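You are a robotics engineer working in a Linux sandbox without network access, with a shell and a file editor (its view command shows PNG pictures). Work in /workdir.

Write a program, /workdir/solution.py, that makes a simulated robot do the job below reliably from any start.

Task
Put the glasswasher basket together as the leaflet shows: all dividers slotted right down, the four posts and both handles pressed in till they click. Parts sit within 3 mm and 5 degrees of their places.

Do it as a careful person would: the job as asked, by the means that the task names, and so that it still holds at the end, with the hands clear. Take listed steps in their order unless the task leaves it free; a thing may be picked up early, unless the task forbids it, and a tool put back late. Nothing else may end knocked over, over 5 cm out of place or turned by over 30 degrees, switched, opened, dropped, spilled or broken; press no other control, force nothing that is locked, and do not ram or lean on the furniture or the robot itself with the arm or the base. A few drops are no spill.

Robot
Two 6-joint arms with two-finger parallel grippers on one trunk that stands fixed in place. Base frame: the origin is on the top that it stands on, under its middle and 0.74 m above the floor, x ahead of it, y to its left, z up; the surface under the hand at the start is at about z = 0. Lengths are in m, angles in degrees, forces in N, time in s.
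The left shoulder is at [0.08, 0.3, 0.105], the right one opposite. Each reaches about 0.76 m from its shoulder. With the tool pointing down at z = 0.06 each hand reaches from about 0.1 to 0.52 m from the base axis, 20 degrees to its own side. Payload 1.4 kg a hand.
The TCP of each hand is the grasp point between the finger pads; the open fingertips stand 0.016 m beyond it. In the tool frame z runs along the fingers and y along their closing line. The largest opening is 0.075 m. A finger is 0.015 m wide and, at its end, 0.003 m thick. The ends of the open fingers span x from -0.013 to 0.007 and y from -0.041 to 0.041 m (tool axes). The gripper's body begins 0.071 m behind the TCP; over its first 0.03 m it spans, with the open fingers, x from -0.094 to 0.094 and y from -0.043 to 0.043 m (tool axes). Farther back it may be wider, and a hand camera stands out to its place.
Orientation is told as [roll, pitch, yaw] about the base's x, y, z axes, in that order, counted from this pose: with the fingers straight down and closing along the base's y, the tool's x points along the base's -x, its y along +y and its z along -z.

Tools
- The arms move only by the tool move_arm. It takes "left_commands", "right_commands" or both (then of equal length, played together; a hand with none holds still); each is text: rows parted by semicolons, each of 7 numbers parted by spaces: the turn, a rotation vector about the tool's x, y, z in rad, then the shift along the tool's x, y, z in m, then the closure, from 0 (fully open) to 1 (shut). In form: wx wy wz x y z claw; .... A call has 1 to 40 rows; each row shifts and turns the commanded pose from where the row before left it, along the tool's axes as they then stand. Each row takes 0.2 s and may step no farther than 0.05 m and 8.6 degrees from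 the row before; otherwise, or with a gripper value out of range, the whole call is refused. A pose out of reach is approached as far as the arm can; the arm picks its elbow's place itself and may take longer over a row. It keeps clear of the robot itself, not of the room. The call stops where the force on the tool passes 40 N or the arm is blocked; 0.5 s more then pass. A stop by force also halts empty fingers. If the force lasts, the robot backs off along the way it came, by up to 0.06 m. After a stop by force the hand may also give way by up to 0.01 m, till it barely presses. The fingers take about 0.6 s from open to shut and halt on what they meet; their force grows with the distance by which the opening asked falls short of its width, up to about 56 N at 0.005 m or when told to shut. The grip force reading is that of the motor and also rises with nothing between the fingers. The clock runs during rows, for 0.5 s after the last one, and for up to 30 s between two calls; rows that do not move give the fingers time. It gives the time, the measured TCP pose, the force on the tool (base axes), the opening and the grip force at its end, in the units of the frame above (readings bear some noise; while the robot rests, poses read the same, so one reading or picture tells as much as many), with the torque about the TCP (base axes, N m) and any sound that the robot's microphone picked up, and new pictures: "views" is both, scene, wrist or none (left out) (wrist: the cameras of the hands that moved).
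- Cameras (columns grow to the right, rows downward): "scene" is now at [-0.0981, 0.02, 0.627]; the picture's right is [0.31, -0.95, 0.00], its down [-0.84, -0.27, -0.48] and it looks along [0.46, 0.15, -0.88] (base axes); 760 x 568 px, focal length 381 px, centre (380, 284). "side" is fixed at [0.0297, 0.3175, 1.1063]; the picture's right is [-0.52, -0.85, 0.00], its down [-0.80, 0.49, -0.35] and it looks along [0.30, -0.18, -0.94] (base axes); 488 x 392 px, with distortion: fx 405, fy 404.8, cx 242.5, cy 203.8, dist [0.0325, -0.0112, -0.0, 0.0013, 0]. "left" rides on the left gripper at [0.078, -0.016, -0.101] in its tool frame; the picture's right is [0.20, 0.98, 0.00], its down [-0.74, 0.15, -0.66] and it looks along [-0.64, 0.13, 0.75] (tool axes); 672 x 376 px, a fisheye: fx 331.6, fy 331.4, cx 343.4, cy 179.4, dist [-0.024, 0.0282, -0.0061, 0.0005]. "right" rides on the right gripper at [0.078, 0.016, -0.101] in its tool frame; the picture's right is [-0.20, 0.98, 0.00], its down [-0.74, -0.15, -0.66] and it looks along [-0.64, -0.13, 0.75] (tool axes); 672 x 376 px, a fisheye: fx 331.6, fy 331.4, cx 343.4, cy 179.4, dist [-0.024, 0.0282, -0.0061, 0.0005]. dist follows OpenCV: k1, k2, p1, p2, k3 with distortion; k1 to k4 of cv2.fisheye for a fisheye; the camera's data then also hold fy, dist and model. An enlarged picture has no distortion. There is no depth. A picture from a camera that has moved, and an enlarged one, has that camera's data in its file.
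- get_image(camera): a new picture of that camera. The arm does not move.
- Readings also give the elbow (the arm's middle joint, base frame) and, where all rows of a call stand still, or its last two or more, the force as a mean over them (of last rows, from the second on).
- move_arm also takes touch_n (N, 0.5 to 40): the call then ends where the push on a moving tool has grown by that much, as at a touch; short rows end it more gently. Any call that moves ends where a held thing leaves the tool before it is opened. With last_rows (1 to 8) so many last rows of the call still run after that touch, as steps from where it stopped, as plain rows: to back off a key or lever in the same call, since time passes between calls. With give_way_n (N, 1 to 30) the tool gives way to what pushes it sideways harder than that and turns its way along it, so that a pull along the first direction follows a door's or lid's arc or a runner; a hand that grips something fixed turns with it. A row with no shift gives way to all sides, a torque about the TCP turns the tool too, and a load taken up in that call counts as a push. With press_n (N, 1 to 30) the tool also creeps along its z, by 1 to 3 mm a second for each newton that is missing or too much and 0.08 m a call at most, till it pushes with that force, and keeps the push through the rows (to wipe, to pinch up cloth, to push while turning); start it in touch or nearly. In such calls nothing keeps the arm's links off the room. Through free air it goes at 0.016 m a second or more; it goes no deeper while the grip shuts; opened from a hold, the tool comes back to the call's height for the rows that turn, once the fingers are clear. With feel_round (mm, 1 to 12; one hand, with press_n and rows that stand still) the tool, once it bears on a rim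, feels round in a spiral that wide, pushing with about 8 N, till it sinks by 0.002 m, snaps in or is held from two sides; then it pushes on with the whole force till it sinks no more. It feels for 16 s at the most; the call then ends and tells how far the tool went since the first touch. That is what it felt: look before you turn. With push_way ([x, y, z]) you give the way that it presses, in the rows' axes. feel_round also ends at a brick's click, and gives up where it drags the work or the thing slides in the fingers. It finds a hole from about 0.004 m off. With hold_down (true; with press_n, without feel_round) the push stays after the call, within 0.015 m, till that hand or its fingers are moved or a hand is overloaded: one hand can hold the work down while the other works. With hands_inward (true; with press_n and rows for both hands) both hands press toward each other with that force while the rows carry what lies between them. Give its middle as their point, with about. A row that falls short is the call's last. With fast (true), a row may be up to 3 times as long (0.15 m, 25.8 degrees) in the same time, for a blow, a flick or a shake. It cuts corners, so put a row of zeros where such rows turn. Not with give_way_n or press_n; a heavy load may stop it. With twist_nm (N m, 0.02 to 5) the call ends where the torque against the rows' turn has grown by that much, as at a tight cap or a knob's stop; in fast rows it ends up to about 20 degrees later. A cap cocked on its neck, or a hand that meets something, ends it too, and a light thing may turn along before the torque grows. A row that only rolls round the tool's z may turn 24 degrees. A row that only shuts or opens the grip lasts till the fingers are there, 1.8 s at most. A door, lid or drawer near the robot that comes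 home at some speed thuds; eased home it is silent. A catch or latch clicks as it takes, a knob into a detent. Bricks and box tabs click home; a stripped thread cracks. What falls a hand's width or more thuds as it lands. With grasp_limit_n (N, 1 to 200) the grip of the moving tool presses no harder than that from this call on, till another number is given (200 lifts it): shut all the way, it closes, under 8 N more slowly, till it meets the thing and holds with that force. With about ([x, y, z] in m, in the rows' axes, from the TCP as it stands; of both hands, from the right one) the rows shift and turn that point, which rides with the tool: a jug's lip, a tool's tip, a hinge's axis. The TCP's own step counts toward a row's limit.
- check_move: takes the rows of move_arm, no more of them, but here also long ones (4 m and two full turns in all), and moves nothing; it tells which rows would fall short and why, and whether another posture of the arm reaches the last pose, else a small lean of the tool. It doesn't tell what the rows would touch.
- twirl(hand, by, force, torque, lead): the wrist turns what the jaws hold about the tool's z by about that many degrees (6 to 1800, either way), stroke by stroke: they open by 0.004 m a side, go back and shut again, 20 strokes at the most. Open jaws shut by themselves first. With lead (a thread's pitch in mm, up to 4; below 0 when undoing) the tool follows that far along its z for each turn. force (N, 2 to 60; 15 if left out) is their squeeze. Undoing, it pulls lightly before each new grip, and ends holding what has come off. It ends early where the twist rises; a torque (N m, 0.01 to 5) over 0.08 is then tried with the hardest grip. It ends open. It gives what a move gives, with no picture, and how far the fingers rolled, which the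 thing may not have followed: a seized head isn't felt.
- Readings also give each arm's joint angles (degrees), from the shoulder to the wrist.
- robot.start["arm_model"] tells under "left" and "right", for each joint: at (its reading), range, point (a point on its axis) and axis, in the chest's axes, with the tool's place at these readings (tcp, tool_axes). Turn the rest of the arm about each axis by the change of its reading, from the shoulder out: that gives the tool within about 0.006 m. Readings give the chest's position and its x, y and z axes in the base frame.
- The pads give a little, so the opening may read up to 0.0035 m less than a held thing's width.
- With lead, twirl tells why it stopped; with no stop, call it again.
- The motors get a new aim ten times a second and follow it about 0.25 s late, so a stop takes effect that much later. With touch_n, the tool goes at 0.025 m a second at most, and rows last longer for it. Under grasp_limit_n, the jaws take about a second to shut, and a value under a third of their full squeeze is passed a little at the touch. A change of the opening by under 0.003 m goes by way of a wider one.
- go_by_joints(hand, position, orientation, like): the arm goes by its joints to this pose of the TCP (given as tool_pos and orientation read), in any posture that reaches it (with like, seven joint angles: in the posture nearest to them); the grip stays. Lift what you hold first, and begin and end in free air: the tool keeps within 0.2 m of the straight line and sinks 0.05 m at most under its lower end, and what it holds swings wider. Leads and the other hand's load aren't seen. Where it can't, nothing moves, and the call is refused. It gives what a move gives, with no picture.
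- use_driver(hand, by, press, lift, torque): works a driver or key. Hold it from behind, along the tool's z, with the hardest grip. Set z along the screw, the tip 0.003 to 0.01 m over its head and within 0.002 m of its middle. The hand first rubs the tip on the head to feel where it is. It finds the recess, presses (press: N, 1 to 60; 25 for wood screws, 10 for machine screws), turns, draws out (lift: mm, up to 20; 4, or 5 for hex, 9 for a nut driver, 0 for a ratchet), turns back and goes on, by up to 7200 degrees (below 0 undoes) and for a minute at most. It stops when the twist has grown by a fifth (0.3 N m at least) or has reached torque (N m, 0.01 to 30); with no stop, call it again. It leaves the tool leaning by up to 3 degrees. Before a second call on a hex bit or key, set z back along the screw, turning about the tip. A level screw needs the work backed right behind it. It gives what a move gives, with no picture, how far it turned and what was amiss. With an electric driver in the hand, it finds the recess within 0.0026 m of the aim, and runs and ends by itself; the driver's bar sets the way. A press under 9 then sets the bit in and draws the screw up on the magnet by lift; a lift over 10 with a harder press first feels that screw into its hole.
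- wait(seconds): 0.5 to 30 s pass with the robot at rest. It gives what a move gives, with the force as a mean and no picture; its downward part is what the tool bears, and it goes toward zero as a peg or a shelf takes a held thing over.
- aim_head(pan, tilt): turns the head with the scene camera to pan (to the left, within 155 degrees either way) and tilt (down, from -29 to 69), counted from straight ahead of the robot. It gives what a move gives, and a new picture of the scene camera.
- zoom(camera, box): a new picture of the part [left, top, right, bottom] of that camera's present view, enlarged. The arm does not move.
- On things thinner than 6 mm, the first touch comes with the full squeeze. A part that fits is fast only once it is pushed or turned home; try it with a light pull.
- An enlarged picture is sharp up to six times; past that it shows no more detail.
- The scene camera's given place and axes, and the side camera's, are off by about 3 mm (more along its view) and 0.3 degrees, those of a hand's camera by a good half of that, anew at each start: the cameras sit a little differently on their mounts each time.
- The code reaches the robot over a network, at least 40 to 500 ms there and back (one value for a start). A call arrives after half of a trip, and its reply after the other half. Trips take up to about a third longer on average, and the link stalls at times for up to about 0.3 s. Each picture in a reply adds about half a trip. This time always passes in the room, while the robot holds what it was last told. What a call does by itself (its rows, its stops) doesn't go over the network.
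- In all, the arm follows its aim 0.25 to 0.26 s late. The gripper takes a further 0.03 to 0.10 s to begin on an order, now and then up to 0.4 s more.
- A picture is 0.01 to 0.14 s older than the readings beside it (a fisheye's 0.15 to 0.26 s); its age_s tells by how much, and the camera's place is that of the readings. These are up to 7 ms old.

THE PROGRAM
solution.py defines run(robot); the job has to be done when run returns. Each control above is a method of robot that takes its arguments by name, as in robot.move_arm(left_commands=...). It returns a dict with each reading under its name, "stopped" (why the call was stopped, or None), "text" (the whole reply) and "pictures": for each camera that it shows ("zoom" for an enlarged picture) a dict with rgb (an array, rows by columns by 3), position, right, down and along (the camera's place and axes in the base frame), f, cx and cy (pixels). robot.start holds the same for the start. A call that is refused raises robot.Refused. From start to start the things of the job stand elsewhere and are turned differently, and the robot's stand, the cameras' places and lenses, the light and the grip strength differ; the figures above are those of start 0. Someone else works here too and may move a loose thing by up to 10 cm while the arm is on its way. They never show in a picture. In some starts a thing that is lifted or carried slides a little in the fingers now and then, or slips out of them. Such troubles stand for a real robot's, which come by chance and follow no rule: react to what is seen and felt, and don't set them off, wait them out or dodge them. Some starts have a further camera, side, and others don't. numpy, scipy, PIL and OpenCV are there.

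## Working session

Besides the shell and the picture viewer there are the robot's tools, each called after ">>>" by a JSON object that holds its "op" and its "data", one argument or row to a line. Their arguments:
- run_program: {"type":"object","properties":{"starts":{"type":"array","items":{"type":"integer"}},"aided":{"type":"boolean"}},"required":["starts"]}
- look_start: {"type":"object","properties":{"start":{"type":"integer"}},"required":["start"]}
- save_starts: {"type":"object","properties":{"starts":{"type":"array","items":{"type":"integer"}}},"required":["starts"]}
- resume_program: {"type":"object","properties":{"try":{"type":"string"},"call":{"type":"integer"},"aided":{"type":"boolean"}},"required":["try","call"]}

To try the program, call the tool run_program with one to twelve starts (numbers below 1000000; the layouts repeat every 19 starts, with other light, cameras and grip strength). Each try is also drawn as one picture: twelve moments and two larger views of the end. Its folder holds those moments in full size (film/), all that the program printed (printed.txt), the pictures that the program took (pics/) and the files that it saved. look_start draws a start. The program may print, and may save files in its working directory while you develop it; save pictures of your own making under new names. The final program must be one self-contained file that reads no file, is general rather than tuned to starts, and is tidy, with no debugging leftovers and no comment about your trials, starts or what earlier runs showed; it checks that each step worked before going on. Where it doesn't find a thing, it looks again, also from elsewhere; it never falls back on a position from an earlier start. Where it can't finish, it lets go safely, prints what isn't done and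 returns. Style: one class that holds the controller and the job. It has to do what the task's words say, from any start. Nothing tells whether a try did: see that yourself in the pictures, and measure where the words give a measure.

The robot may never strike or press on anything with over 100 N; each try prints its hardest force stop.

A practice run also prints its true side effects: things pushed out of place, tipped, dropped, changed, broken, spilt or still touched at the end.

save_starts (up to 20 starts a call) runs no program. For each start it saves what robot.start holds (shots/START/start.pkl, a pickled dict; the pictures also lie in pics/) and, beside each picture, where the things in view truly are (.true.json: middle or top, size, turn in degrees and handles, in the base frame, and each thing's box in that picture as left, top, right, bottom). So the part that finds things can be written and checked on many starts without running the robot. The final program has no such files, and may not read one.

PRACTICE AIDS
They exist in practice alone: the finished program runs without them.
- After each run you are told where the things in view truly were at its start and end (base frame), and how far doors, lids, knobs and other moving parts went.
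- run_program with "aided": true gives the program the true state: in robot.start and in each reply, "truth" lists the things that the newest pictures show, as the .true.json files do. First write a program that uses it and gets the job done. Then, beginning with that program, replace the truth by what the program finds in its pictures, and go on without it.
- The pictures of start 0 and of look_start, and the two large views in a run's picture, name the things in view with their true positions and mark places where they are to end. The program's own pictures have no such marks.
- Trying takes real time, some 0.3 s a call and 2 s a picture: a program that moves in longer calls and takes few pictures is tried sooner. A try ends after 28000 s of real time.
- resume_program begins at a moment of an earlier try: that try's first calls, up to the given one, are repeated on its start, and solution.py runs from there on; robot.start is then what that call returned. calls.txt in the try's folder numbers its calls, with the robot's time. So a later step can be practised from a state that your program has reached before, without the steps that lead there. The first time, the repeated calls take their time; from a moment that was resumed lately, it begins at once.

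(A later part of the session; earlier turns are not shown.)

```bash
cd /workdir; cat src/c_vision.py src/d_arms.py
```

```text
# ---------------------------------------------------------------- pictures
# A group is a list of (shape, pose) that move as one.  A view is an undistorted picture with
# its camera, and with the things (a group) and balls that may hide something in it.

def camera_pose(picture):
    return frame(picture['position'], [picture['right'], picture['down'], picture['along']])


def white_balance(rgb):
    """Channel gains that make the commonest near-grey tone grey."""
    pixels = rgb[::4, ::4].reshape(-1, 3).astype(float)
    pixels = pixels[(pixels.min(1) > 50) & (pixels.max(1) < 245)]
    tones = pixels / pixels.mean(1, keepdims=True)
    grey = np.ones(3)
    for share in (60, 40, 30):
        off = np.linalg.norm(tones - grey, axis=1)
        grey = np.median(tones[off <= np.percentile(off, share)], axis=0)
    return np.float32(1 / grey)


def tint(rgb, colour):
    """How well pixels show a colour; from about 1 up they do."""
    r, g, b = np.moveaxis(rgb, -1, 0)
    light = (r + g + b) / 3 + 12
    if colour == 'beige':
        redness = (r - g) / light
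        return np.minimum(((r + g) / 2 - b) / light / .12,
                          np.minimum(redness / .06 + 1.6, (.36 - redness) / .1))
    if colour == 'white':
        return np.minimum(2 - np.ptp(rgb, axis=-1) / light / .14, light / 100)
    if colour == 'dark':
        return np.minimum(2 - light / 130, 2 - np.ptp(rgb, axis=-1) / light / .3)
    if colour == 'red':
        return (r - np.maximum(g, b)) / light / .5
    if colour == 'green':
        return (g - np.maximum(r, b)) / light / .18
    return (b - np.maximum(r, g)) / light / .3


def project(view, points):
    local = apply(inv(view.pose), points)
    return local[..., :2] / np.maximum(local[..., 2:], MM) * view.focal + view.centre, local


def placed(T, group):
    return [(thing, T @ local) for thing, local in group]


def corners_of(group):
    signs = np.array(list(product(SIGNS, repeat=3)))
    return np.vstack([apply(T, box[:3] + signs * box[3:]) for thing, T in group for box in thing.boxes])


def hidden(points, eye, things=(), balls=()):
    """Which points have a thing or a ball between them and the eye."""
    result = np.zeros(len(points), bool)
    for thing, T in things:
        start = apply(inv(T), points)
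        ray = (apply(inv(T), eye) - start + 1e-12)[:, None]
        low, high = ((thing.boxes[:, :3] + side * thing.boxes[:, 3:] - start[:, None]) / ray
                     for side in SIGNS)
        enter, leave = np.minimum(low, high).max(2), np.maximum(low, high).min(2)
        result |= (np.maximum(enter, 0) < np.minimum(leave, 1)).any(1)
    if len(balls):
        middles, reach = balls[:, :3] - eye, np.linalg.norm(points - eye, axis=1)
        depth = unit(points - eye) @ middles.T
        near = dot(middles, middles) - depth ** 2 < balls[:, 3] ** 2
        result |= (near & (depth > .04) & (depth < reach[:, None])).any(1)
    return result


def outline(thing, eye):
    """Place, direction and outward side of the edges that bound a thing as seen from the eye."""
    edges = thing.edges
    sight = unit(eye - edges[:, :3])
    a, b = dot(sight, edges[:, 6:9]), dot(sight, edges[:, 9:12])
    if thing is BASKET:
        edges = edges[(b > .15) & ~hidden(edges[:, :3], eye, [(thing, pose())])]
        return edges[:, :3], edges[:, 3:6], edges[:, 6:9]
    edges, sight, a, b = (values[a * b < 0] for values in (edges, sight, a, b))
    out = unit(np.abs(b)[:, None] * edges[:, 6:9] + np.abs(a)[:, None] * edges[:, 9:12])
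    points = edges[:, :3] + edges[:, 12:] * out
    steps = np.outer(SIGNS, np.geomspace(.8, 130, 26)).reshape(-1, 1)
    rays = (points / MM + (.6 + .45 * edges[:, 12:] / MM) * out)[:, None] + steps * sight[:, None]
    free = ~np.any([inside(rays).any(1) for inside in thing.inside], axis=0)
    return points[free], edges[free, 3:6], out[free]


def visible_edges(group, T, view):
    """The outlines that a view shows of a group at T, in the group's own frame."""
    eye, rows = view.pose[:3, 3], []
    for index, (thing, local) in enumerate(group):
        points, direction, out = outline(thing, apply(inv(T @ local), eye))
        others = view.things + placed(T, group[:index] + group[index + 1:])
        free = ~hidden(apply(T @ local, points), eye, others, view.balls)
        telling = (points[:, 2] > .05) | (thing is not BASKET)
        rows.append(np.c_[apply(local, points), direction @ local[:3, :3].T, out @ local[:3, :3].T,
                          np.full(len(points), index), telling][free])
    return np.vstack(rows)


def match_edges(group, edges, T, view, width):
    """Looks across each edge, up to width away, for the border of its thing's colour."""
    pixels, local = project(view, apply(T, edges[:, :3]))
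    tangent, outward = (project(view, apply(T, edges[:, :3] + 1e-4 * edges[:, i:i + 3]))[0] - pixels
                        for i in (3, 6))
    tangent = unit(tangent)
    normal = tangent[:, ::-1] * (-1, 1)
    spread = dot(outward, normal)
    limit = np.array(view.image.shape[1::-1]) - 4
    seen = (local[:, 2] > .02) & ((pixels > 3) & (pixels < limit)).all(1) & (np.abs(spread) > .04)
    normal = (normal * np.sign(spread)[:, None])[seen]
    edges, pixels, tangent = edges[seen], pixels[seen], tangent[seen]
    reach = np.clip(width * view.focal / local[seen, 2], 2, 24)
    match = Record(points=edges[:, :3], normal=normal, pixels=pixels, reach=reach,
                   owner=edges[:, 9].astype(int), telling=edges[:, 10] > 0, found=reach < 0)
    if not len(edges):
        return match
    offsets = np.arange(-2 * int(reach.max()) - 5, 2 * int(reach.max()) + 6) / 2
    across = pixels[:, None] + offsets[:, None] * normal[:, None]
    profile = sum(cv2.remap(view.image, np.float32(across + step * tangent[:, None]), None,
                            cv2.INTER_CUBIC, borderMode=cv2.BORDER_REPLICATE) for step in (-.7, .7)) / 2
    change = profile[:, 4:-2] - profile[:, 2:-4]
    slope = np.sqrt(np.einsum('ijk,ijk->ij', change, change))
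    offsets = offsets[3:-3]
    peak = (slope > np.roll(slope, 1, 1)) & (slope >= np.roll(slope, -1, 1)) & (slope > 4)
    peak &= np.abs(offsets) <= reach[:, None]
    peak[:, [0, -1]] = False
    row, column = np.nonzero(peak)
    inside, outside = profile[row, column], profile[row, column + 6]
    merit = np.sqrt(np.minimum(slope[row, column], 40)) * np.exp(-(offsets[column] / reach[row]) ** 2)
    for index, (thing, _) in enumerate(group):
        own = match.owner[row] == index
        within = tint(inside[own], thing.colour)
        if thing is BASKET:
            merit[own] *= (within > .7) & ((inside[own] - outside[own]) @ (.5, .5, -1) > 0)
        else:
            merit[own] *= (within > .8) * np.where(tint(outside[own], thing.colour) < .8 * within, 1, .25)
    score = np.zeros_like(slope)
    score[row, column] = merit
    best = np.maximum(score.argmax(1), 1)
    a, b, c = (slope[np.arange(len(best)), best + i] for i in (-1, 0, 1))
    offset = offsets[best] + np.clip((a - c) / np.minimum(a - 2 * b + c, -1e-6), -1, 1) / 4
    match.pixels, match.found = pixels + offset[:, None] * normal, score.max(1) > 0
    return match


def doubt(axes, turn, shift):
    """How far something may be turned (degrees) and shifted (mm) in the frame axes."""
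    return Record(axes=axes, sigma=np.r_[np.ones(3) * turn * DEG, np.ones(3) * shift * MM])


def moved(sightings, doubts, state):
    """The move for each doubt, and the pose that each sighting's group then has."""
    moves = [d.axes @ pose(state[..., i, 3:], state[..., i, :3]) @ inv(d.axes) for i, d in enumerate(doubts)]
    return moves, [reduce(np.matmul, [*map(np.linalg.matrix_power, moves, senses), guess])
                   for _, guess, _, senses in sightings]


def refine(sightings, doubts, state):
    """Finds the moves, one for each doubt, that lay the edges of the sightings on those seen.

    A sighting is a group, its guessed pose, a view, and for each doubt whether it moves the
    group (1), the camera (-1) or neither against the other (0).
    """
    weight = np.diag(np.hstack([d.sigma for d in doubts]) ** -2.)
    moves, places = moved(sightings, doubts, state)
    for width in (8, 5, 3, 1.5, 1):
        if width in (8, 1.5):
            edges = [visible_edges(group, T, view) for (group, _, view, _), T in zip(sightings, places)]
        matches = [match_edges(group, e, T, view, width * MM)
                   for (group, _, view, _), e, T in zip(sightings, edges, places)]
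        for _ in range(3):
            matrix, vector = weight.copy(), weight @ state.ravel()
            for (_, _, view, senses), m, T in zip(sightings, matches, places):
                points = apply(T, m.points)
                pixels, local = project(view, points)
                depth = np.maximum(local[:, 2:], MM)
                m.error = dot(pixels - m.pixels, m.normal)
                pull = np.c_[m.normal, -dot(m.normal, local[:, :2] / depth)] * view.focal / depth
                pull = pull @ view.pose[:3, :3].T
                slopes = np.hstack([sense * values @ d.axes[:3, :3] for sense, d in zip(senses, doubts)
                                    for values in (np.cross(points - d.axes[:3, 3], pull), pull)])
                trust = m.found / (1 + (4 * m.error / m.reach) ** 2) / np.maximum(1, m.reach / 3) ** 2
                matrix += slopes.T @ (slopes * trust[:, None])
                vector += slopes.T @ (trust * m.error)
            state = state - np.linalg.solve(matrix, vector).reshape(-1, 6)
            moves, places = moved(sightings, doubts, state)
    for m in matches:
        m.hit = m.found & (np.abs(m.error) < .4 * m.reach + .2)
    hits, seen = np.array([((m.hit & m.telling).sum(), m.telling.sum()) for m in matches]).T
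    shares = hits / np.maximum(seen, 20)
    quality = np.average(shares, weights=np.minimum(seen, 50) + 1)
    return Record(moves=moves, pose=places[0], places=places, state=state, matches=matches, shares=shares,
                  quality=quality, merit=quality - .003 * np.sum(state.ravel() ** 2 @ weight))


def beginnings(sightings, doubts):
    """Of many random moves, those that lay the shapes best on their colours."""
    probes = []
    for group, guess, view, _ in sightings:
        edges = visible_edges(group, guess, view)
        pixels, local = project(view, apply(guess, edges[:, :3]))
        size = np.array(view.image.shape[1::-1])
        edges = edges[(np.abs(pixels / size - .5) < .6).all(1) & (local[:, 2] > .02) & (edges[:, 10] > 0)]
        small = cv2.resize(view.image, None, fx=.25, fy=.25, interpolation=cv2.INTER_AREA)
        masks = []
        for thing, _ in group:
            mask = np.clip(tint(small, thing.colour), 0, 1)
            if thing is BASKET:
                mask *= small.mean(2) / (np.percentile(mask * small.mean(2), 97) + 1)
            masks.append(cv2.GaussianBlur(mask, (0, 0), 1.5))
        probes.append((edges[::len(edges) // 120 + 1], np.array(masks), view))
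    random, sigma = np.random.default_rng(0), np.array([d.sigma for d in doubts])
    best = np.zeros((80, len(doubts), 6))
    for spread in (1, .4, .25, .15):
        states = np.repeat(best, 25, 0) + spread * random.normal(size=(2000, len(doubts), 6))
        score = -.002 * (states ** 2).sum((1, 2))
        for (edges, masks, view), T in zip(probes, moved(sightings, doubts, states * sigma)[1]):
            for side in SIGNS:
                pixels = project(view, apply(T, edges[:, :3] + side * .005 * edges[:, 6:9]))[0] / 4
                column, row = np.moveaxis(np.clip(pixels, 0, np.array(masks.shape[:0:-1]) - 1).astype(int), -1, 0)
                score -= side * masks[edges[:, 9].astype(int), row, column].sum(1) / max(len(edges), 20)
        best = states[np.argsort(-score)[:len(best)]]
    chosen = []
    for state in best:
        if all(np.abs(state - other).max() > .6 for other in chosen):
            chosen.append(state)
    return chosen * sigma


def solve(sightings, doubts, enough=.75, tries=4):
    """The best of several refinements."""
    best = refine(sightings, doubts, np.zeros((len(doubts), 6)))
    if best.quality < enough:
        for state in beginnings(sightings, doubts)[:tries]:
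            best = max(best, refine(sightings, doubts, state), key=lambda result: result.merit)
            if best.quality >= enough:
                break
    return best


def fit(group, view, guess, turn, shift, **options):
    """The pose of a group near a guess."""
    return solve([(group, guess, view, [1])], [doubt(guess, turn, shift)], **options)


def search(group, view, count=4):
    """The likeliest poses on the table for a group, judged by where its colours show."""
    cell, border = .005, 45
    xs, ys = np.arange(-.3, 1.15, cell), np.arange(-1, 1.1, cell)
    ground = np.stack(np.meshgrid(xs, ys, [0], indexing='ij'), -1)[:, :, 0]
    covered = np.ones(view.image.shape[:2], np.float32)
    if view.things:
        hull = cv2.convexHull(np.int32(project(view, corners_of(view.things))[0]))
        cv2.fillConvexPoly(covered, hull, 0)
    light = view.image.mean(2) + 12
    darker = np.minimum(4 - 4 * light / cv2.blur(light, (25, 25)), tint(view.image, 'dark')) / 2
    layers, spots = {}, []
    for thing, local in group:
        for x, y, z in apply(local, thing.spots):
            key = thing.colour, round(z, 3)
            if key not in layers:
                mask = darker if thing.colour == 'dark' else 2 * tint(view.image, thing.colour) - 1
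                mask = np.clip(mask, 0, 1) * covered
                layer = cv2.remap(mask, np.float32(project(view, ground + z * Z)[0]), None, cv2.INTER_LINEAR)
                layers[key] = cv2.GaussianBlur(layer, (0, 0), .7) * (.1 if thing.colour == 'white' else 1)
            spots.append((layers[key], complex(x, y) / cell))
    peaks = []
    for yaw in np.arange(0, 360, 3) * DEG:
        score = np.zeros((len(xs) - 2 * border, len(ys) - 2 * border), np.float32)
        for layer, spot in spots:
            spot = spot * np.exp(1j * yaw) + border * (1 + 1j)
            score += layer[round(spot.real):, round(spot.imag):][:score.shape[0], :score.shape[1]]
        i, j = np.unravel_index(score.argmax(), score.shape)
        peaks.append((score[i, j], pose(ground[i + border, j + border], yaw * Z)))
    chosen = []
    for _, T in sorted(peaks, key=lambda peak: -peak[0]):
        if len(chosen) < count and all(np.abs(T - other).max() > .08 for other in chosen):
            chosen.append(T)
    return chosen


# ---------------------------------------------------------------- arms

JOINTS = [0, 1, 3, 4, 5, 6]


def arm_geometry(start, side):
    model = start['arm_model'][side]
    chest = frame(start['chest position'], start['chest axes'])
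    arm = Record(side=side, sign=1 if side == 'left' else -1,
                 at=np.radians(model['at'])[JOINTS], limits=np.radians(model['range'])[JOINTS],
                 points=apply(chest, np.array(model['point'])[JOINTS]),
                 axes=unit(np.array(model['axis'])[JOINTS]) @ chest[:3, :3].T,
                 tool=chest @ frame(model['tcp'], model['tool_axes']))
    base, shoulder, elbow, cuff, wrist, roll = arm.points
    arm.wrist = wrist + arm.axes[4] * dot(roll - wrist, arm.axes[4])
    arm.straight = arm.at[2] - np.arccos(dot(unit(elbow - shoulder), unit(cuff - elbow)))
    arm.limits += np.array([1, -1]) * DEG
    arm.limits[2, 0] = arm.straight + 9 * DEG
    motor = unit(wrist - arm.wrist)
    links = [(0, base * (1, 1, .5), shoulder, 2, .06), (1, shoulder, elbow, 5, .045),
             (2, elbow, cuff, 5, .045), (3, cuff, arm.wrist, 2, .042),
             (3, arm.wrist + .05 * motor, arm.wrist + .075 * motor, 2, .04)]
    arm.links = [(link, np.c_[np.linspace(a, b, count), [radius] * count])
                 for link, a, b, count, radius in links]
    return arm


def link_poses(arm, q):
    T = pose(turn=(q - arm.at)[..., None] * arm.axes)
    T[..., :3, 3] = arm.points - (T[..., :3, :3] @ arm.points[..., None])[..., 0]
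    for i in range(1, 6):
        T[..., i, :, :] = T[..., i - 1, :, :] @ T[..., i, :, :]
    return T


def tool_at(arm, q):
    return link_poses(arm, q)[..., 5, :, :] @ arm.tool


def jacobian(arm, q):
    """Shift and turn of the tool for a turn of each joint."""
    links = link_poses(arm, q)
    axes = (links[:, :3, :3] @ arm.axes[..., None])[..., 0]
    points = apply(links, arm.points[:, None])[:, 0]
    return np.c_[np.cross(axes, (links[5] @ arm.tool)[:3, 3] - points), axes].T


def joints_for(arm, tools):
    """Joint angles, with the elbow up, for tool poses or as near to them as the arm gets."""
    def in_plane(vector, normal):
        return dot(vector, np.cross(normal, Z)) - 1j * vector[..., 2]

    motion = tools @ inv(arm.tool)
    rotation = motion[..., :3, :3]
    base, shoulder, elbow, cuff = arm.points[:4]
    pitch_axis, swing_axis, roll_axis = arm.axes[3:]
    wrist = rotation @ arm.wrist + motion[..., :3, 3] - base
    normal = unit(np.cross(Z, wrist))
    roll = rotation @ roll_axis
    swing = unit(np.cross(normal, roll))
    root, upper, fore, neck, ahead = in_plane(np.array(
        [shoulder - base, elbow - shoulder, cuff - elbow, arm.wrist - cuff, swing_axis]), pitch_axis)
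    pitch = in_plane(swing, normal) / ahead
    span = in_plane(wrist, normal) - root - neck * pitch
    bend = (np.abs(span) ** 2 - abs(upper) ** 2 - abs(fore) ** 2) / (2 * abs(upper * fore))
    bend = np.arccos(np.clip(bend, -1, np.cos(arm.limits[2, 0] - arm.straight))) - np.angle(fore / upper)
    lean = np.angle(span) - np.angle(upper + fore * np.exp(1j * bend))
    own = (swing[..., None, :] @ rotation)[..., 0, :]
    q = arm.at + np.stack([
        np.arctan2(np.cross(pitch_axis, normal) @ arm.axes[0], normal @ pitch_axis),
        lean, bend, np.angle(pitch) - lean - bend,
        np.arccos(np.clip(dot(normal, roll), -1, 1)) - np.arccos(dot(pitch_axis, roll_axis)),
        np.arctan2(np.cross(own, swing_axis) @ roll_axis, own @ swing_axis)], -1)
    return np.clip((q + np.pi) % (2 * np.pi) - np.pi, *arm.limits.T)


def slack(arm, q):
    """Degrees left to the nearest joint limit; 2 mm of stretch or of room ahead of the base count as one."""
    room = np.minimum(q - arm.limits[:, 0], arm.limits[:, 1] - q) / DEG
    stretch = np.cos((arm.limits[2, 0] - arm.straight) / 2) - np.cos((q[..., 2] - arm.straight) / 2)
    links = link_poses(arm, q)
    wrist = apply(links[..., 3, :, :], [arm.wrist])[..., 0, :] - arm.points[0]
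    ahead = dot(wrist, links[..., 0, :3, :3] @ np.cross(arm.axes[1], Z))
    room[..., 4] -= 12
    return np.minimum(room.min(-1), np.minimum(stretch * .51, ahead - .05) / .002)


def hand_balls(sign, opening):
    """Balls (place, radius) that fill a gripper and its camera, in the tool's frame."""
    balls = []
    for z, far, count in ((14, -5, 4), (9, -12, 4), (3, -19, 4), (-6, -29, 5),
                          (-17, -43, 5), (-31, -64, 5), (-46, -90, 6)):
        radius = 1.5 + .18 * (16 - z)
        balls += [(x, side * (opening / MM / 2 + radius), z, radius) for side in SIGNS
                  for x in np.linspace(8 - radius, far + radius, count)]
    balls += [(x, y, -71, 15) for x in (-79, -55, -30, -6) for y in (-29, 0, 29)]
    balls += [(-44, 0, z, 31) for z in (-105, -135)] + [(-78, 0, -96, 19)]
    balls += [(x, -sign * 12, -115, 9) for x in (0, 20, 40, 60)] + [(86, -sign * 16, -111, 18)]
    return np.array(balls) * MM


def carried(T, balls):
    places = apply(T, balls[:, :3])
    return np.concatenate([places, np.broadcast_to(balls[:, 3:], places.shape[:-1] + (1,))], -1)


def link_balls(arm, q):
    links = link_poses(arm, q)
    return np.concatenate([carried(links[..., i, :, :], balls) for i, balls in arm.links], -2)


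def gap(balls, others):
    """Least distance from each set of balls to one other set."""
    every = balls.reshape(-1, 4)
    apart = (cdist(every[:, :3], others[:, :3]) - others[:, 3]).min(1) - every[:, 3]
    return apart.reshape(balls.shape[:-1]).min(-1)


def clearance(balls, things):
    """Least distance from each set of balls to the table and the things, up to 5 cm."""
    every = np.float32(balls.reshape(-1, 4))
    room = np.minimum(every[:, 2] - every[:, 3], .05)
    for thing, T in things:
        local = apply(np.float32(inv(T)), every[:, :3])
        low = (thing.boxes[:, :3] - thing.boxes[:, 3:]).min(0) - .05
        high = (thing.boxes[:, :3] + thing.boxes[:, 3:]).max(0) + .05
        near = np.flatnonzero(np.maximum(low - local, local - high).max(1) < every[:, 3])
        beyond = np.abs(local[near, None] - thing.boxes[:, :3]) - thing.boxes[:, 3:]
        apart = np.linalg.norm(np.maximum(beyond, 0), axis=2) + np.minimum(beyond.max(2), 0)
        room[near] = np.minimum(room[near], apart.min(1) - every[near, 3])
    return room.reshape(balls.shape[:-1]).min(-1)


def corrected(arm, tools, sense=1):
    """True poses of the hand for poses as read (sense 1), or the other way round (sense -1)."""
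    wrist = link_poses(arm, joints_for(arm, tools))[..., 4, :3, :3]
    result = pose(turn=sense * wrist @ arm.twist) @ tools
    result[..., :3, 3] = tools[..., :3, 3] + sense * arm.offset
    return result
```

```bash
cd /workdir; cat src/e_job.py
```

```text
# ---------------------------------------------------------------- the job

FULL_OPENING = .075
HOVER = .022
RELAY_COST, IMPOSSIBLE = 5, 1000


def raised(T, height):
    return pose(height * Z) @ T


def over(tools, top):
    """Poses above these from which a hand can safely look at a part with this top."""
    back = tools @ pose(-.025 * Z)
    return pose(np.maximum(0, top + .038 - back[..., 2:3, 3]) * Z) @ back


def on_table(T):
    return pose(T[:3, 3] * (1, 1, 0), turn_of(T) * Z)


def penalty(shortfall):
    return np.maximum(shortfall, 0) ** 2


class BasketAssembly:
    """The controller and the job.  A step that fails raises RuntimeError."""

    def __init__(self, robot):
        self.robot, self.state = robot, robot.start
        self.pictures = dict(robot.start['pictures'])
        self.gains = {name: white_balance(picture['rgb']) for name, picture in self.pictures.items()}
        self.arms = [arm_geometry(robot.start, side) for side in ('left', 'right')]
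        for arm in self.arms:
            arm.command = self.reading(arm)
            arm.mount = inv(arm.command) @ camera_pose(self.pictures[arm.side])
            arm.opening, arm.load, arm.in_step = FULL_OPENING, None, False
            arm.twist, arm.offset, arm.offsets = np.zeros(3), np.zeros(3), []
        self.levelling = pose()
        self.basket = None
        self.seated, self.loose = [], []
        self.snapped = False
        self.pans = [Record(pose=None, racks=racks, parts=list(stock)) for racks, stock in zip(RACKS, STOCKS)]
        self.fixtures = [(Record(boxes=np.array([(-.04, 0, .35, .07, .03, .35)])), pose())]

    # ------------------------------------------------------------ readings

    def reading(self, arm):
        angles = Rotation.from_euler('xyz', self.state[arm.side + '_orientation'], degrees=True)
        return pose(self.state[arm.side + '_tool_pos'], angles.as_rotvec()) @ HAND_DOWN

    def joints(self, arm):
        return np.radians(self.state[arm.side + '_joint angles'])[JOINTS]

    def tool(self, arm):
        return corrected(arm, self.reading(arm))

    def other(self, arm):
        return self.arms[arm is self.arms[0]]

    def eye(self):
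        return apply(self.levelling, self.pictures['scene']['position'])

    def body(self, arm):
        hand = hand_balls(arm.sign, self.state[arm.side + '_gripper_width'])
        return np.vstack([link_balls(arm, self.joints(arm)), carried(self.tool(arm), hand)])

    def assembly(self):
        return [(BASKET, pose())] + self.seated

    def things(self):
        """All that stands on the table, as far as it is known."""
        things = list(self.fixtures)
        if self.basket is not None:
            things += placed(self.basket, self.assembly())
        for pan in self.pans:
            if pan.pose is not None:
                things += placed(pan.pose, [(PAN, pose())] + pan.racks + pan.parts)
        return things + self.loose

    def loads(self):
        return [(arm.load.kind, self.tool(arm) @ inv(arm.load.grip)) for arm in self.arms if arm.load]

    # ------------------------------------------------------------ moving

    def play(self, arm, commands, rest=2):
        """Sends the hand through these poses, as read, or as near to them as it gets."""
        if not arm.in_step:
            self.get_in_step(arm)
        commands = list(commands) or [arm.command]
        commands = list(tool_at(arm, joints_for(arm, np.array(commands + commands[-1:] * rest))))
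        closure = np.clip(1 - arm.opening / FULL_OPENING, 0, 1)
        while commands:
            rows = []
            for command in commands[:40]:
                step = inv(arm.command) @ command
                rows.append(' '.join(f'{value:.6f}' for value in (*turn_of(step), *step[:3, 3], closure)))
                arm.command = command
            commands = commands[40:]
            self.state = self.robot.move_arm(**{arm.side + '_commands': '; '.join(rows)})
            self.snapped |= 'snap' in self.state['text']
            if self.state['stopped'] or 'out of reach' in self.state['text']:
                arm.command, arm.in_step = self.reading(arm), False
                raise RuntimeError(self.state['stopped'] or 'the ' + arm.side + ' arm fell short')
            if arm.load and not self.holds(arm, arm.load.kind):
                raise RuntimeError('the ' + arm.load.kind.name + ' has slipped out')

    def holds(self, arm, kind):
        return max(kind.thickness - .0045, .001) < self.state[arm.side + '_gripper_width'] < kind.thickness + .003

    def get_in_step(self, arm):
        """Rows count from the robot's commanded pose; this makes that pose known."""
        here = {'position': 'tool_pos', 'orientation': 'orientation', 'like': 'joint angles'}
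        arm.command = self.reading(arm)
        self.state = self.robot.go_by_joints(hand=arm.side, **{
            name: list(self.state[arm.side + '_' + key]) for name, key in here.items()})
        arm.in_step = True

    def glide(self, arm, *commands, step=.012, **options):
        way = []
        for start, end in zip((arm.command,) + commands, commands):
            way += between(start, end, step)
        return self.play(arm, way, **options)

    def set_opening(self, arm, opening):
        arm.opening = opening
        self.play(arm, [], rest=4)

    def settle(self, arm, tool):
        """Brings the hand to a nearby true pose, making up for the joints' friction."""
        target = corrected(arm, tool, -1)
        for share in (1, .9, .7, .7):
            miss = inv(self.reading(arm)) @ target
            if np.linalg.norm(miss[:3, 3]) < 1.5 * MM and np.linalg.norm(turn_of(miss)) < .8 * DEG:
                return
            self.glide(arm, arm.command @ pose(share * miss[:3, 3], share * turn_of(miss)))
            if self.lag(arm) > .02:
                raise RuntimeError('the ' + arm.side + ' hand is held up')

    def lag(self, arm):
        return np.linalg.norm(arm.command[:3, 3] - self.reading(arm)[:3, 3])

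    def route(self, arm, start, end):
        """Joint angles along a short way that keeps the hand and its load clear."""
        things, neighbour = self.things(), self.body(self.other(arm))
        own = hand_balls(arm.sign, max(arm.opening, self.state[arm.side + '_gripper_width']))
        load = carried(inv(arm.load.grip), arm.load.kind.balls) if arm.load else own[:1]
        own = np.vstack([own, load])

        def dense(corners, count):
            share = np.linspace(0, 1, count, endpoint=False)[:, None]
            return np.vstack([a + share * (b - a) for a, b in zip(corners, corners[1:])] + [end])

        def judge(vias):
            q = dense([start, *vias, end], 9)
            tools, links = corrected(arm, tool_at(arm, q)), link_balls(arm, q)
            balls = np.concatenate([carried(tools, own), links[:, 7:]], 1)
            room = np.minimum(clearance(balls, things), gap(balls, neighbour) - .01)
            room = np.minimum(room, [gap(b, base[:7]) for b, base in zip(carried(tools, load), links)])
            steps = np.linalg.norm(np.diff(balls[:, ::6, :3], axis=0), axis=2).max(1)
            gone = np.r_[0, steps.cumsum()]
            wanted = np.minimum(.03, np.minimum(room[0] + .25 * gone, room[-1] + .25 * (gone[-1] - gone)))
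            risk = penalty((wanted - room) / .005).max() + penalty(1 - slack(arm, q[1:-1])).max()
            return gone[-1] + risk, risk, vias

        def drawn_back(q, height):
            for _ in range(3):
                slopes = jacobian(arm, q) * np.array([1, 1, 1, .2, .2, .2])[:, None]
                slopes[:, 3] *= q[3] < arm.limits[3, 1] - 8 * DEG
                q = q + slopes.T @ np.linalg.solve(slopes @ slopes.T + 1e-4 * np.eye(6), np.r_[Z, 0 * Z]) * height / 3
            return q

        best = judge([start + (end - start) / 3, end + (start - end) / 3])
        for a, b in product((.03, .07, .12), repeat=2):
            if best[1] > .1:
                best = min(best, judge([drawn_back(start, a), drawn_back(end, b)]), key=lambda way: way[0])
        random = np.random.default_rng(0)
        for attempt in range(250):
            if best[1] < .1 + attempt / 200:
                break
            change = random.normal(size=(2, 6)) * random.choice([3, 8, 20]) * DEG * (random.random((2, 6)) < .5)
            best = min(best, judge(best[2] + change), key=lambda way: way[0])
        if best[1] > 25:
            raise RuntimeError('no clear way for the ' + arm.side + ' arm')
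        return dense([start, *best[2], end], 40)

    def travel(self, arm, tool):
        """Takes the hand through free air to a true pose."""
        if arm.offsets:
            arm.offset = min(arm.offsets, key=lambda known: np.linalg.norm(known[0] - tool[:3, 3]))[1]
        target = corrected(arm, tool, -1)
        end = joints_for(arm, target)
        if np.linalg.norm((tool_at(arm, end) - target)[:3, 3]) > .015:
            raise RuntimeError('out of the ' + arm.side + " arm's reach")
        way = tool_at(arm, self.route(arm, self.joints(arm), end))
        steps = inv(way[:-1]) @ way[1:]
        length = np.r_[0, np.maximum(np.linalg.norm(steps[:, :3, 3], axis=1) / .03,
                                     np.linalg.norm(turn_of(steps), axis=1) / (6 * DEG)).cumsum()]
        rows = np.arange(int(length[-1]) + 4)
        pace = np.minimum(1, (np.minimum(rows, rows[::-1]) + 1) / 4).cumsum()
        marks = np.searchsorted(length, pace[:-1] / pace[-1] * length[-1])
        self.glide(arm, *way[marks], target, step=.045)

    def park(self, arm):
        """Takes the arm out of the head camera's sight of the work."""
        place = arm.points[0] * (1, 1, 0) + (.24, .02 * arm.sign, .38)
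        if np.linalg.norm(self.tool(arm)[:3, 3] - place) > .03:
            self.travel(arm, pose(place, -80 * DEG * Y) @ HAND_DOWN)

    # ------------------------------------------------------------ looking

    def aim_head(self, pan, tilt):
        self.state = self.robot.aim_head(pan=float(pan), tilt=float(tilt))
        self.pictures['scene'] = self.state['pictures']['scene']
        return self.view('scene', self.pictures['scene'], self.levelling)

    def view(self, camera, picture, correction):
        image = cv2.GaussianBlur(picture['rgb'].astype(np.float32) * self.gains[camera], (0, 0), .8)
        return Record(image=image, pose=correction @ camera_pose(picture), focal=picture['f'],
                      centre=np.array([picture['cx'], picture['cy']]), things=[],
                      balls=np.vstack([self.body(arm) for arm in self.arms]))

    def scene_view(self, points=None):
        """The head camera's picture, enlarged round these points."""
        whole = self.view('scene', self.pictures['scene'], self.levelling)
        size = np.array(whole.image.shape[1::-1])
        pixels = np.array([0 * size, size]) if points is None else project(whole, points)[0]
        half = size / 2 * np.clip(((np.ptp(pixels, axis=0) + 24) / size).max(), 1 / 6, 1)
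        middle = np.clip((pixels.min(0) + pixels.max(0)) / 2, half, size - half)
        box = [int(value) for value in (*(middle - half), *(middle + half))]
        return self.view('scene', self.robot.zoom(camera='scene', box=box)['pictures']['zoom'], self.levelling)

    def wrist_view(self, arm):
        height, width = self.pictures[arm.side]['rgb'].shape[:2]
        box = [int(.14 * width), 0, int(.86 * width), int(.7 * height)]
        picture = self.robot.zoom(camera=arm.side, box=box)['pictures']['zoom']
        return self.view(arm.side, picture, self.tool(arm) @ inv(self.reading(arm)))

    def learn_hand(self, arm, tool):
        """Notes how far the true pose of the hand is from its reading."""
        reading = self.reading(arm)
        wrist = link_poses(arm, self.joints(arm))[4, :3, :3]
        arm.twist, arm.offset = turn_of(tool @ inv(reading)) @ wrist, (tool - reading)[:3, 3]
        arm.offsets = [known for known in arm.offsets if np.linalg.norm(known[0] - tool[:3, 3]) > .05]
        arm.offsets.append((tool[:3, 3], arm.offset))

    def locate_hand(self, arm, group, where, things=()):
        """Learns where the hand truly is from its camera's view of a group with a known pose."""
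        view, tool = self.wrist_view(arm), self.tool(arm)
        view.things = list(things)
        result = solve([(group, where, view, [-1])], [doubt(tool, 1.5 if arm.offsets else 3, 6)], tries=8)
        if result.quality < .5:
            raise RuntimeError('the ' + arm.side + " hand's camera does not show what it should")
        self.learn_hand(arm, result.moves[0] @ tool)

    def find_basket(self):
        """Searches the whole table for the basket; the first time, this also levels the camera."""
        view = self.scene_view()
        guesses = search([(BASKET, pose())], view)
        if self.basket is not None:
            guesses = [T for T in guesses if dot(T[:3, 0], self.basket[:3, 0]) > 0]
        for guess in guesses:
            view = self.scene_view(apply(guess, corners_of([(BASKET, pose())])))
            view.things = self.loads()
            result = fit(self.assembly(), view, guess, (.4, .4, 2), 8)
            if result.quality > .5:
                return result.pose
        return None

    def level_camera(self, seen):
        """Corrects the head camera's pose so that the basket stands flat on the table."""
        eye = self.eye()
        upright = pose(turn=np.cross(seen[:3, 2], Z))
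        ray = upright[:3, :3] @ (seen[:3, 3] - eye)
        self.basket = upright @ seen
        self.basket[:3, 3] = eye - ray * eye[2] / ray[2]
        self.levelling = self.basket @ inv(seen) @ self.levelling

    def check_basket(self, view):
        """Follows the basket in a scene view; tells whether it was found near its last place."""
        view.things = self.loads() + self.loose
        result = fit(self.assembly(), view, on_table(self.basket), (.15, .15, 1), (4, 4, .5), enough=.6)
        if result.quality > .55:
            self.basket = result.pose
        return result.quality > .55

    def find_pan(self, pan):
        """Measures where a pan and the parts in it stand, searching the table if need be."""
        def measure(guess):
            view = self.scene_view(apply(guess, corners_of(group)))
            view.things = basket
            return view, fit(group, view, guess, (.3, .3, 2), (6, 6, 1.5))

        group, basket = pan.racks + pan.parts, placed(self.basket, self.assembly()) + self.loads()
        view, result = (None, None) if pan.pose is None else measure(pan.pose)
        if result is None or result.quality < .55:
            view = self.scene_view()
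            view.things = basket
            for guess in search(group, view):
                view, result = measure(guess)
                if result.quality >= .55:
                    break
            else:
                raise RuntimeError('a pan is not in sight')
        pan.pose = on_table(result.pose)
        for index, (kind, local) in enumerate(pan.parts):
            view.things = basket + placed(result.pose, pan.racks + pan.parts[:index] + pan.parts[index + 1:])
            own = fit([(kind, pose())], view, result.pose @ local, .1, (.2 if kind.pins else 4, .2, .2), enough=.6)
            if own.quality > .55:
                pan.parts[index] = kind, inv(result.pose) @ own.pose

    def sight_load(self, arm, turn=3, shift=3):
        """Measures the hand and the part in it against the basket; gives the part's pose."""
        kind, tool = arm.load.kind, self.tool(arm)
        guess, held = tool @ inv(arm.load.grip), [(kind, pose())]
        nearby = self.basket @ pose(np.clip(apply(inv(self.basket), guess[:3, 3]), -.1, .1) * (1, 1, 0) + .07 * Z)
        scene = self.scene_view(np.vstack([corners_of([(kind, guess)]),
                                           apply(nearby, np.array(rectangle(0, 0, .1, .06)) @ [X, Y])]))
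        self.check_basket(scene)
        wrist = self.wrist_view(arm)
        beyond = Record(**{**vars(wrist), 'things': [(kind, guess)]})
        scene.things = wrist.things = placed(self.basket, self.assembly())
        sightings = [(held, guess, scene, (1, 1)), (held, guess, wrist, (0, 1)),
                     (self.assembly(), self.basket, beyond, (-1, 0))]
        for turn, shift in ((turn, shift), (9, 9)):
            result = solve(sightings, [doubt(tool, 1, 4), doubt(tool, (1, turn, 1), (shift, 1.5, shift))])
            if result.quality > .6:
                break
        if result.quality < .5:
            raise RuntimeError('the ' + kind.name + ' and the basket are not seen as they should be')
        T, tool = result.pose, result.moves[0] @ tool
        if kind is POST:
            T = pose(T[:3, 3], np.cross(guess[:3, 2], T[:3, 2])) @ pose(turn=turn_of(guess))
        self.learn_hand(arm, tool)
        arm.load.grip = inv(T) @ tool
        return T

    # ------------------------------------------------------------ planning

    def stance_costs(self, arm, tools, opening, away, things):
        """How awkward it is for the hand to work at each pose and to get away from it."""
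        shape, tools = tools.shape[:-2], tools.reshape(-1, 4, 4)
        costs = np.full(len(tools), np.inf)
        stations = np.stack([tools, away(tools)], 1)
        q = joints_for(arm, corrected(arm, stations, -1))
        room = slack(arm, q).min(1)
        able = room > 1
        if able.any():
            balls = np.concatenate([carried(stations[able], hand_balls(arm.sign, opening)),
                                    link_balls(arm, q[able])[..., 7:, :]], 2)
            free = clearance(balls, things).min(1)
            free = np.minimum(free, gap(balls[..., ::3, :], self.body(self.other(arm))).min(1) - .01)
            costs[able] = np.where(free > 1.5 * MM, penalty((12 - room[able]) / 3)
                                   + penalty((12 - free / MM) / 5), np.inf)
        return costs.reshape(shape)

    def fitting_costs(self, arm, kind, place, grips):
        """For each grip, the least cost of fitting the part, and the pose that it then has."""
        goals = self.basket @ place @ kind.turns
        tools = goals[:, None] @ grips
        costs = self.stance_costs(arm, tools, kind.thickness + .012,
                                  lambda T: raised(T, kind.entry + HOVER), self.things() + [(kind, goals[0])])
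        hand, eye = hand_balls(arm.sign, kind.thickness), self.eye()
        for i, j in np.argwhere(np.isfinite(costs)):
            tool = raised(tools[i, j], kind.entry)
            balls = np.vstack([carried(tool, hand), link_balls(arm, joints_for(arm, tool))])
            costs[i, j] += 4 * hidden(apply(raised(goals[i], kind.entry), kind.spots), eye, balls=balls).mean()
        tilt = np.arccos(np.clip(-grips[:, 2, 2], -1, 1)) / DEG
        costs += (grips[:, 0, 3] / .04) ** 2 + ((tilt - 20) / 25) ** 2
        return costs.min(0), goals[costs.argmin(0)]

    def taking_costs(self, arm, kind, where):
        """For each grip, the least cost of taking the part from there, and the hand's pose for it."""
        top = corners_of([(kind, where)])[:, 2].max()
        tools = where @ kind.turns[:, None] @ kind.grips
        costs = self.stance_costs(arm, tools, kind.thickness + .016, lambda T: over(T, top),
                                  self.things() + [(kind, where)])
        return costs.min(0) + (kind.grips[:, 0, 3] / .1) ** 2, where @ kind.turns[costs.argmin(0)]

    def plan(self, kind, sources, places, first=None):
        """Shares the places out among the parts and plans the hardest move, or that of the first part.
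        If no arm does well both at a part and at its place, the part is first stood in another place."""
        def table(costs, poses):
            return np.array([[costs(arm, T)[0] for arm in self.arms] for T in poses])

        put = table(lambda arm, place: self.fitting_costs(arm, kind, place, kind.grips), places)
        take = table(lambda arm, T: self.taking_costs(arm, kind, T), sources + [self.basket @ T for T in places])
        moves = np.minimum(take[:, None] + put, IMPOSSIBLE)
        direct, onward = np.split(moves.min((2, 3)), [len(sources)])
        ways = direct[..., None] + np.where(np.eye(len(places)), 0, RELAY_COST + onward)
        costs = ways.min(1)
        source, goal = max(zip(*linear_sum_assignment(costs)),
                           key=lambda pair: (pair[0] == first, costs[pair] % IMPOSSIBLE))
        if costs[source, goal] >= IMPOSSIBLE:
            raise RuntimeError('no way to bring a ' + kind.name + ' to its place')
        place = ways[source, :, goal].argmin()
        side, grip = np.unravel_index(moves[source, place].argmin(), moves.shape[2:])
        return Record(arm=self.arms[side], source=source, grip=kind.grips[grip], place=places[place], goal=places[goal],
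                      pose=self.taking_costs(self.arms[side], kind, sources[source])[1][grip], cost=costs[source, goal])
```

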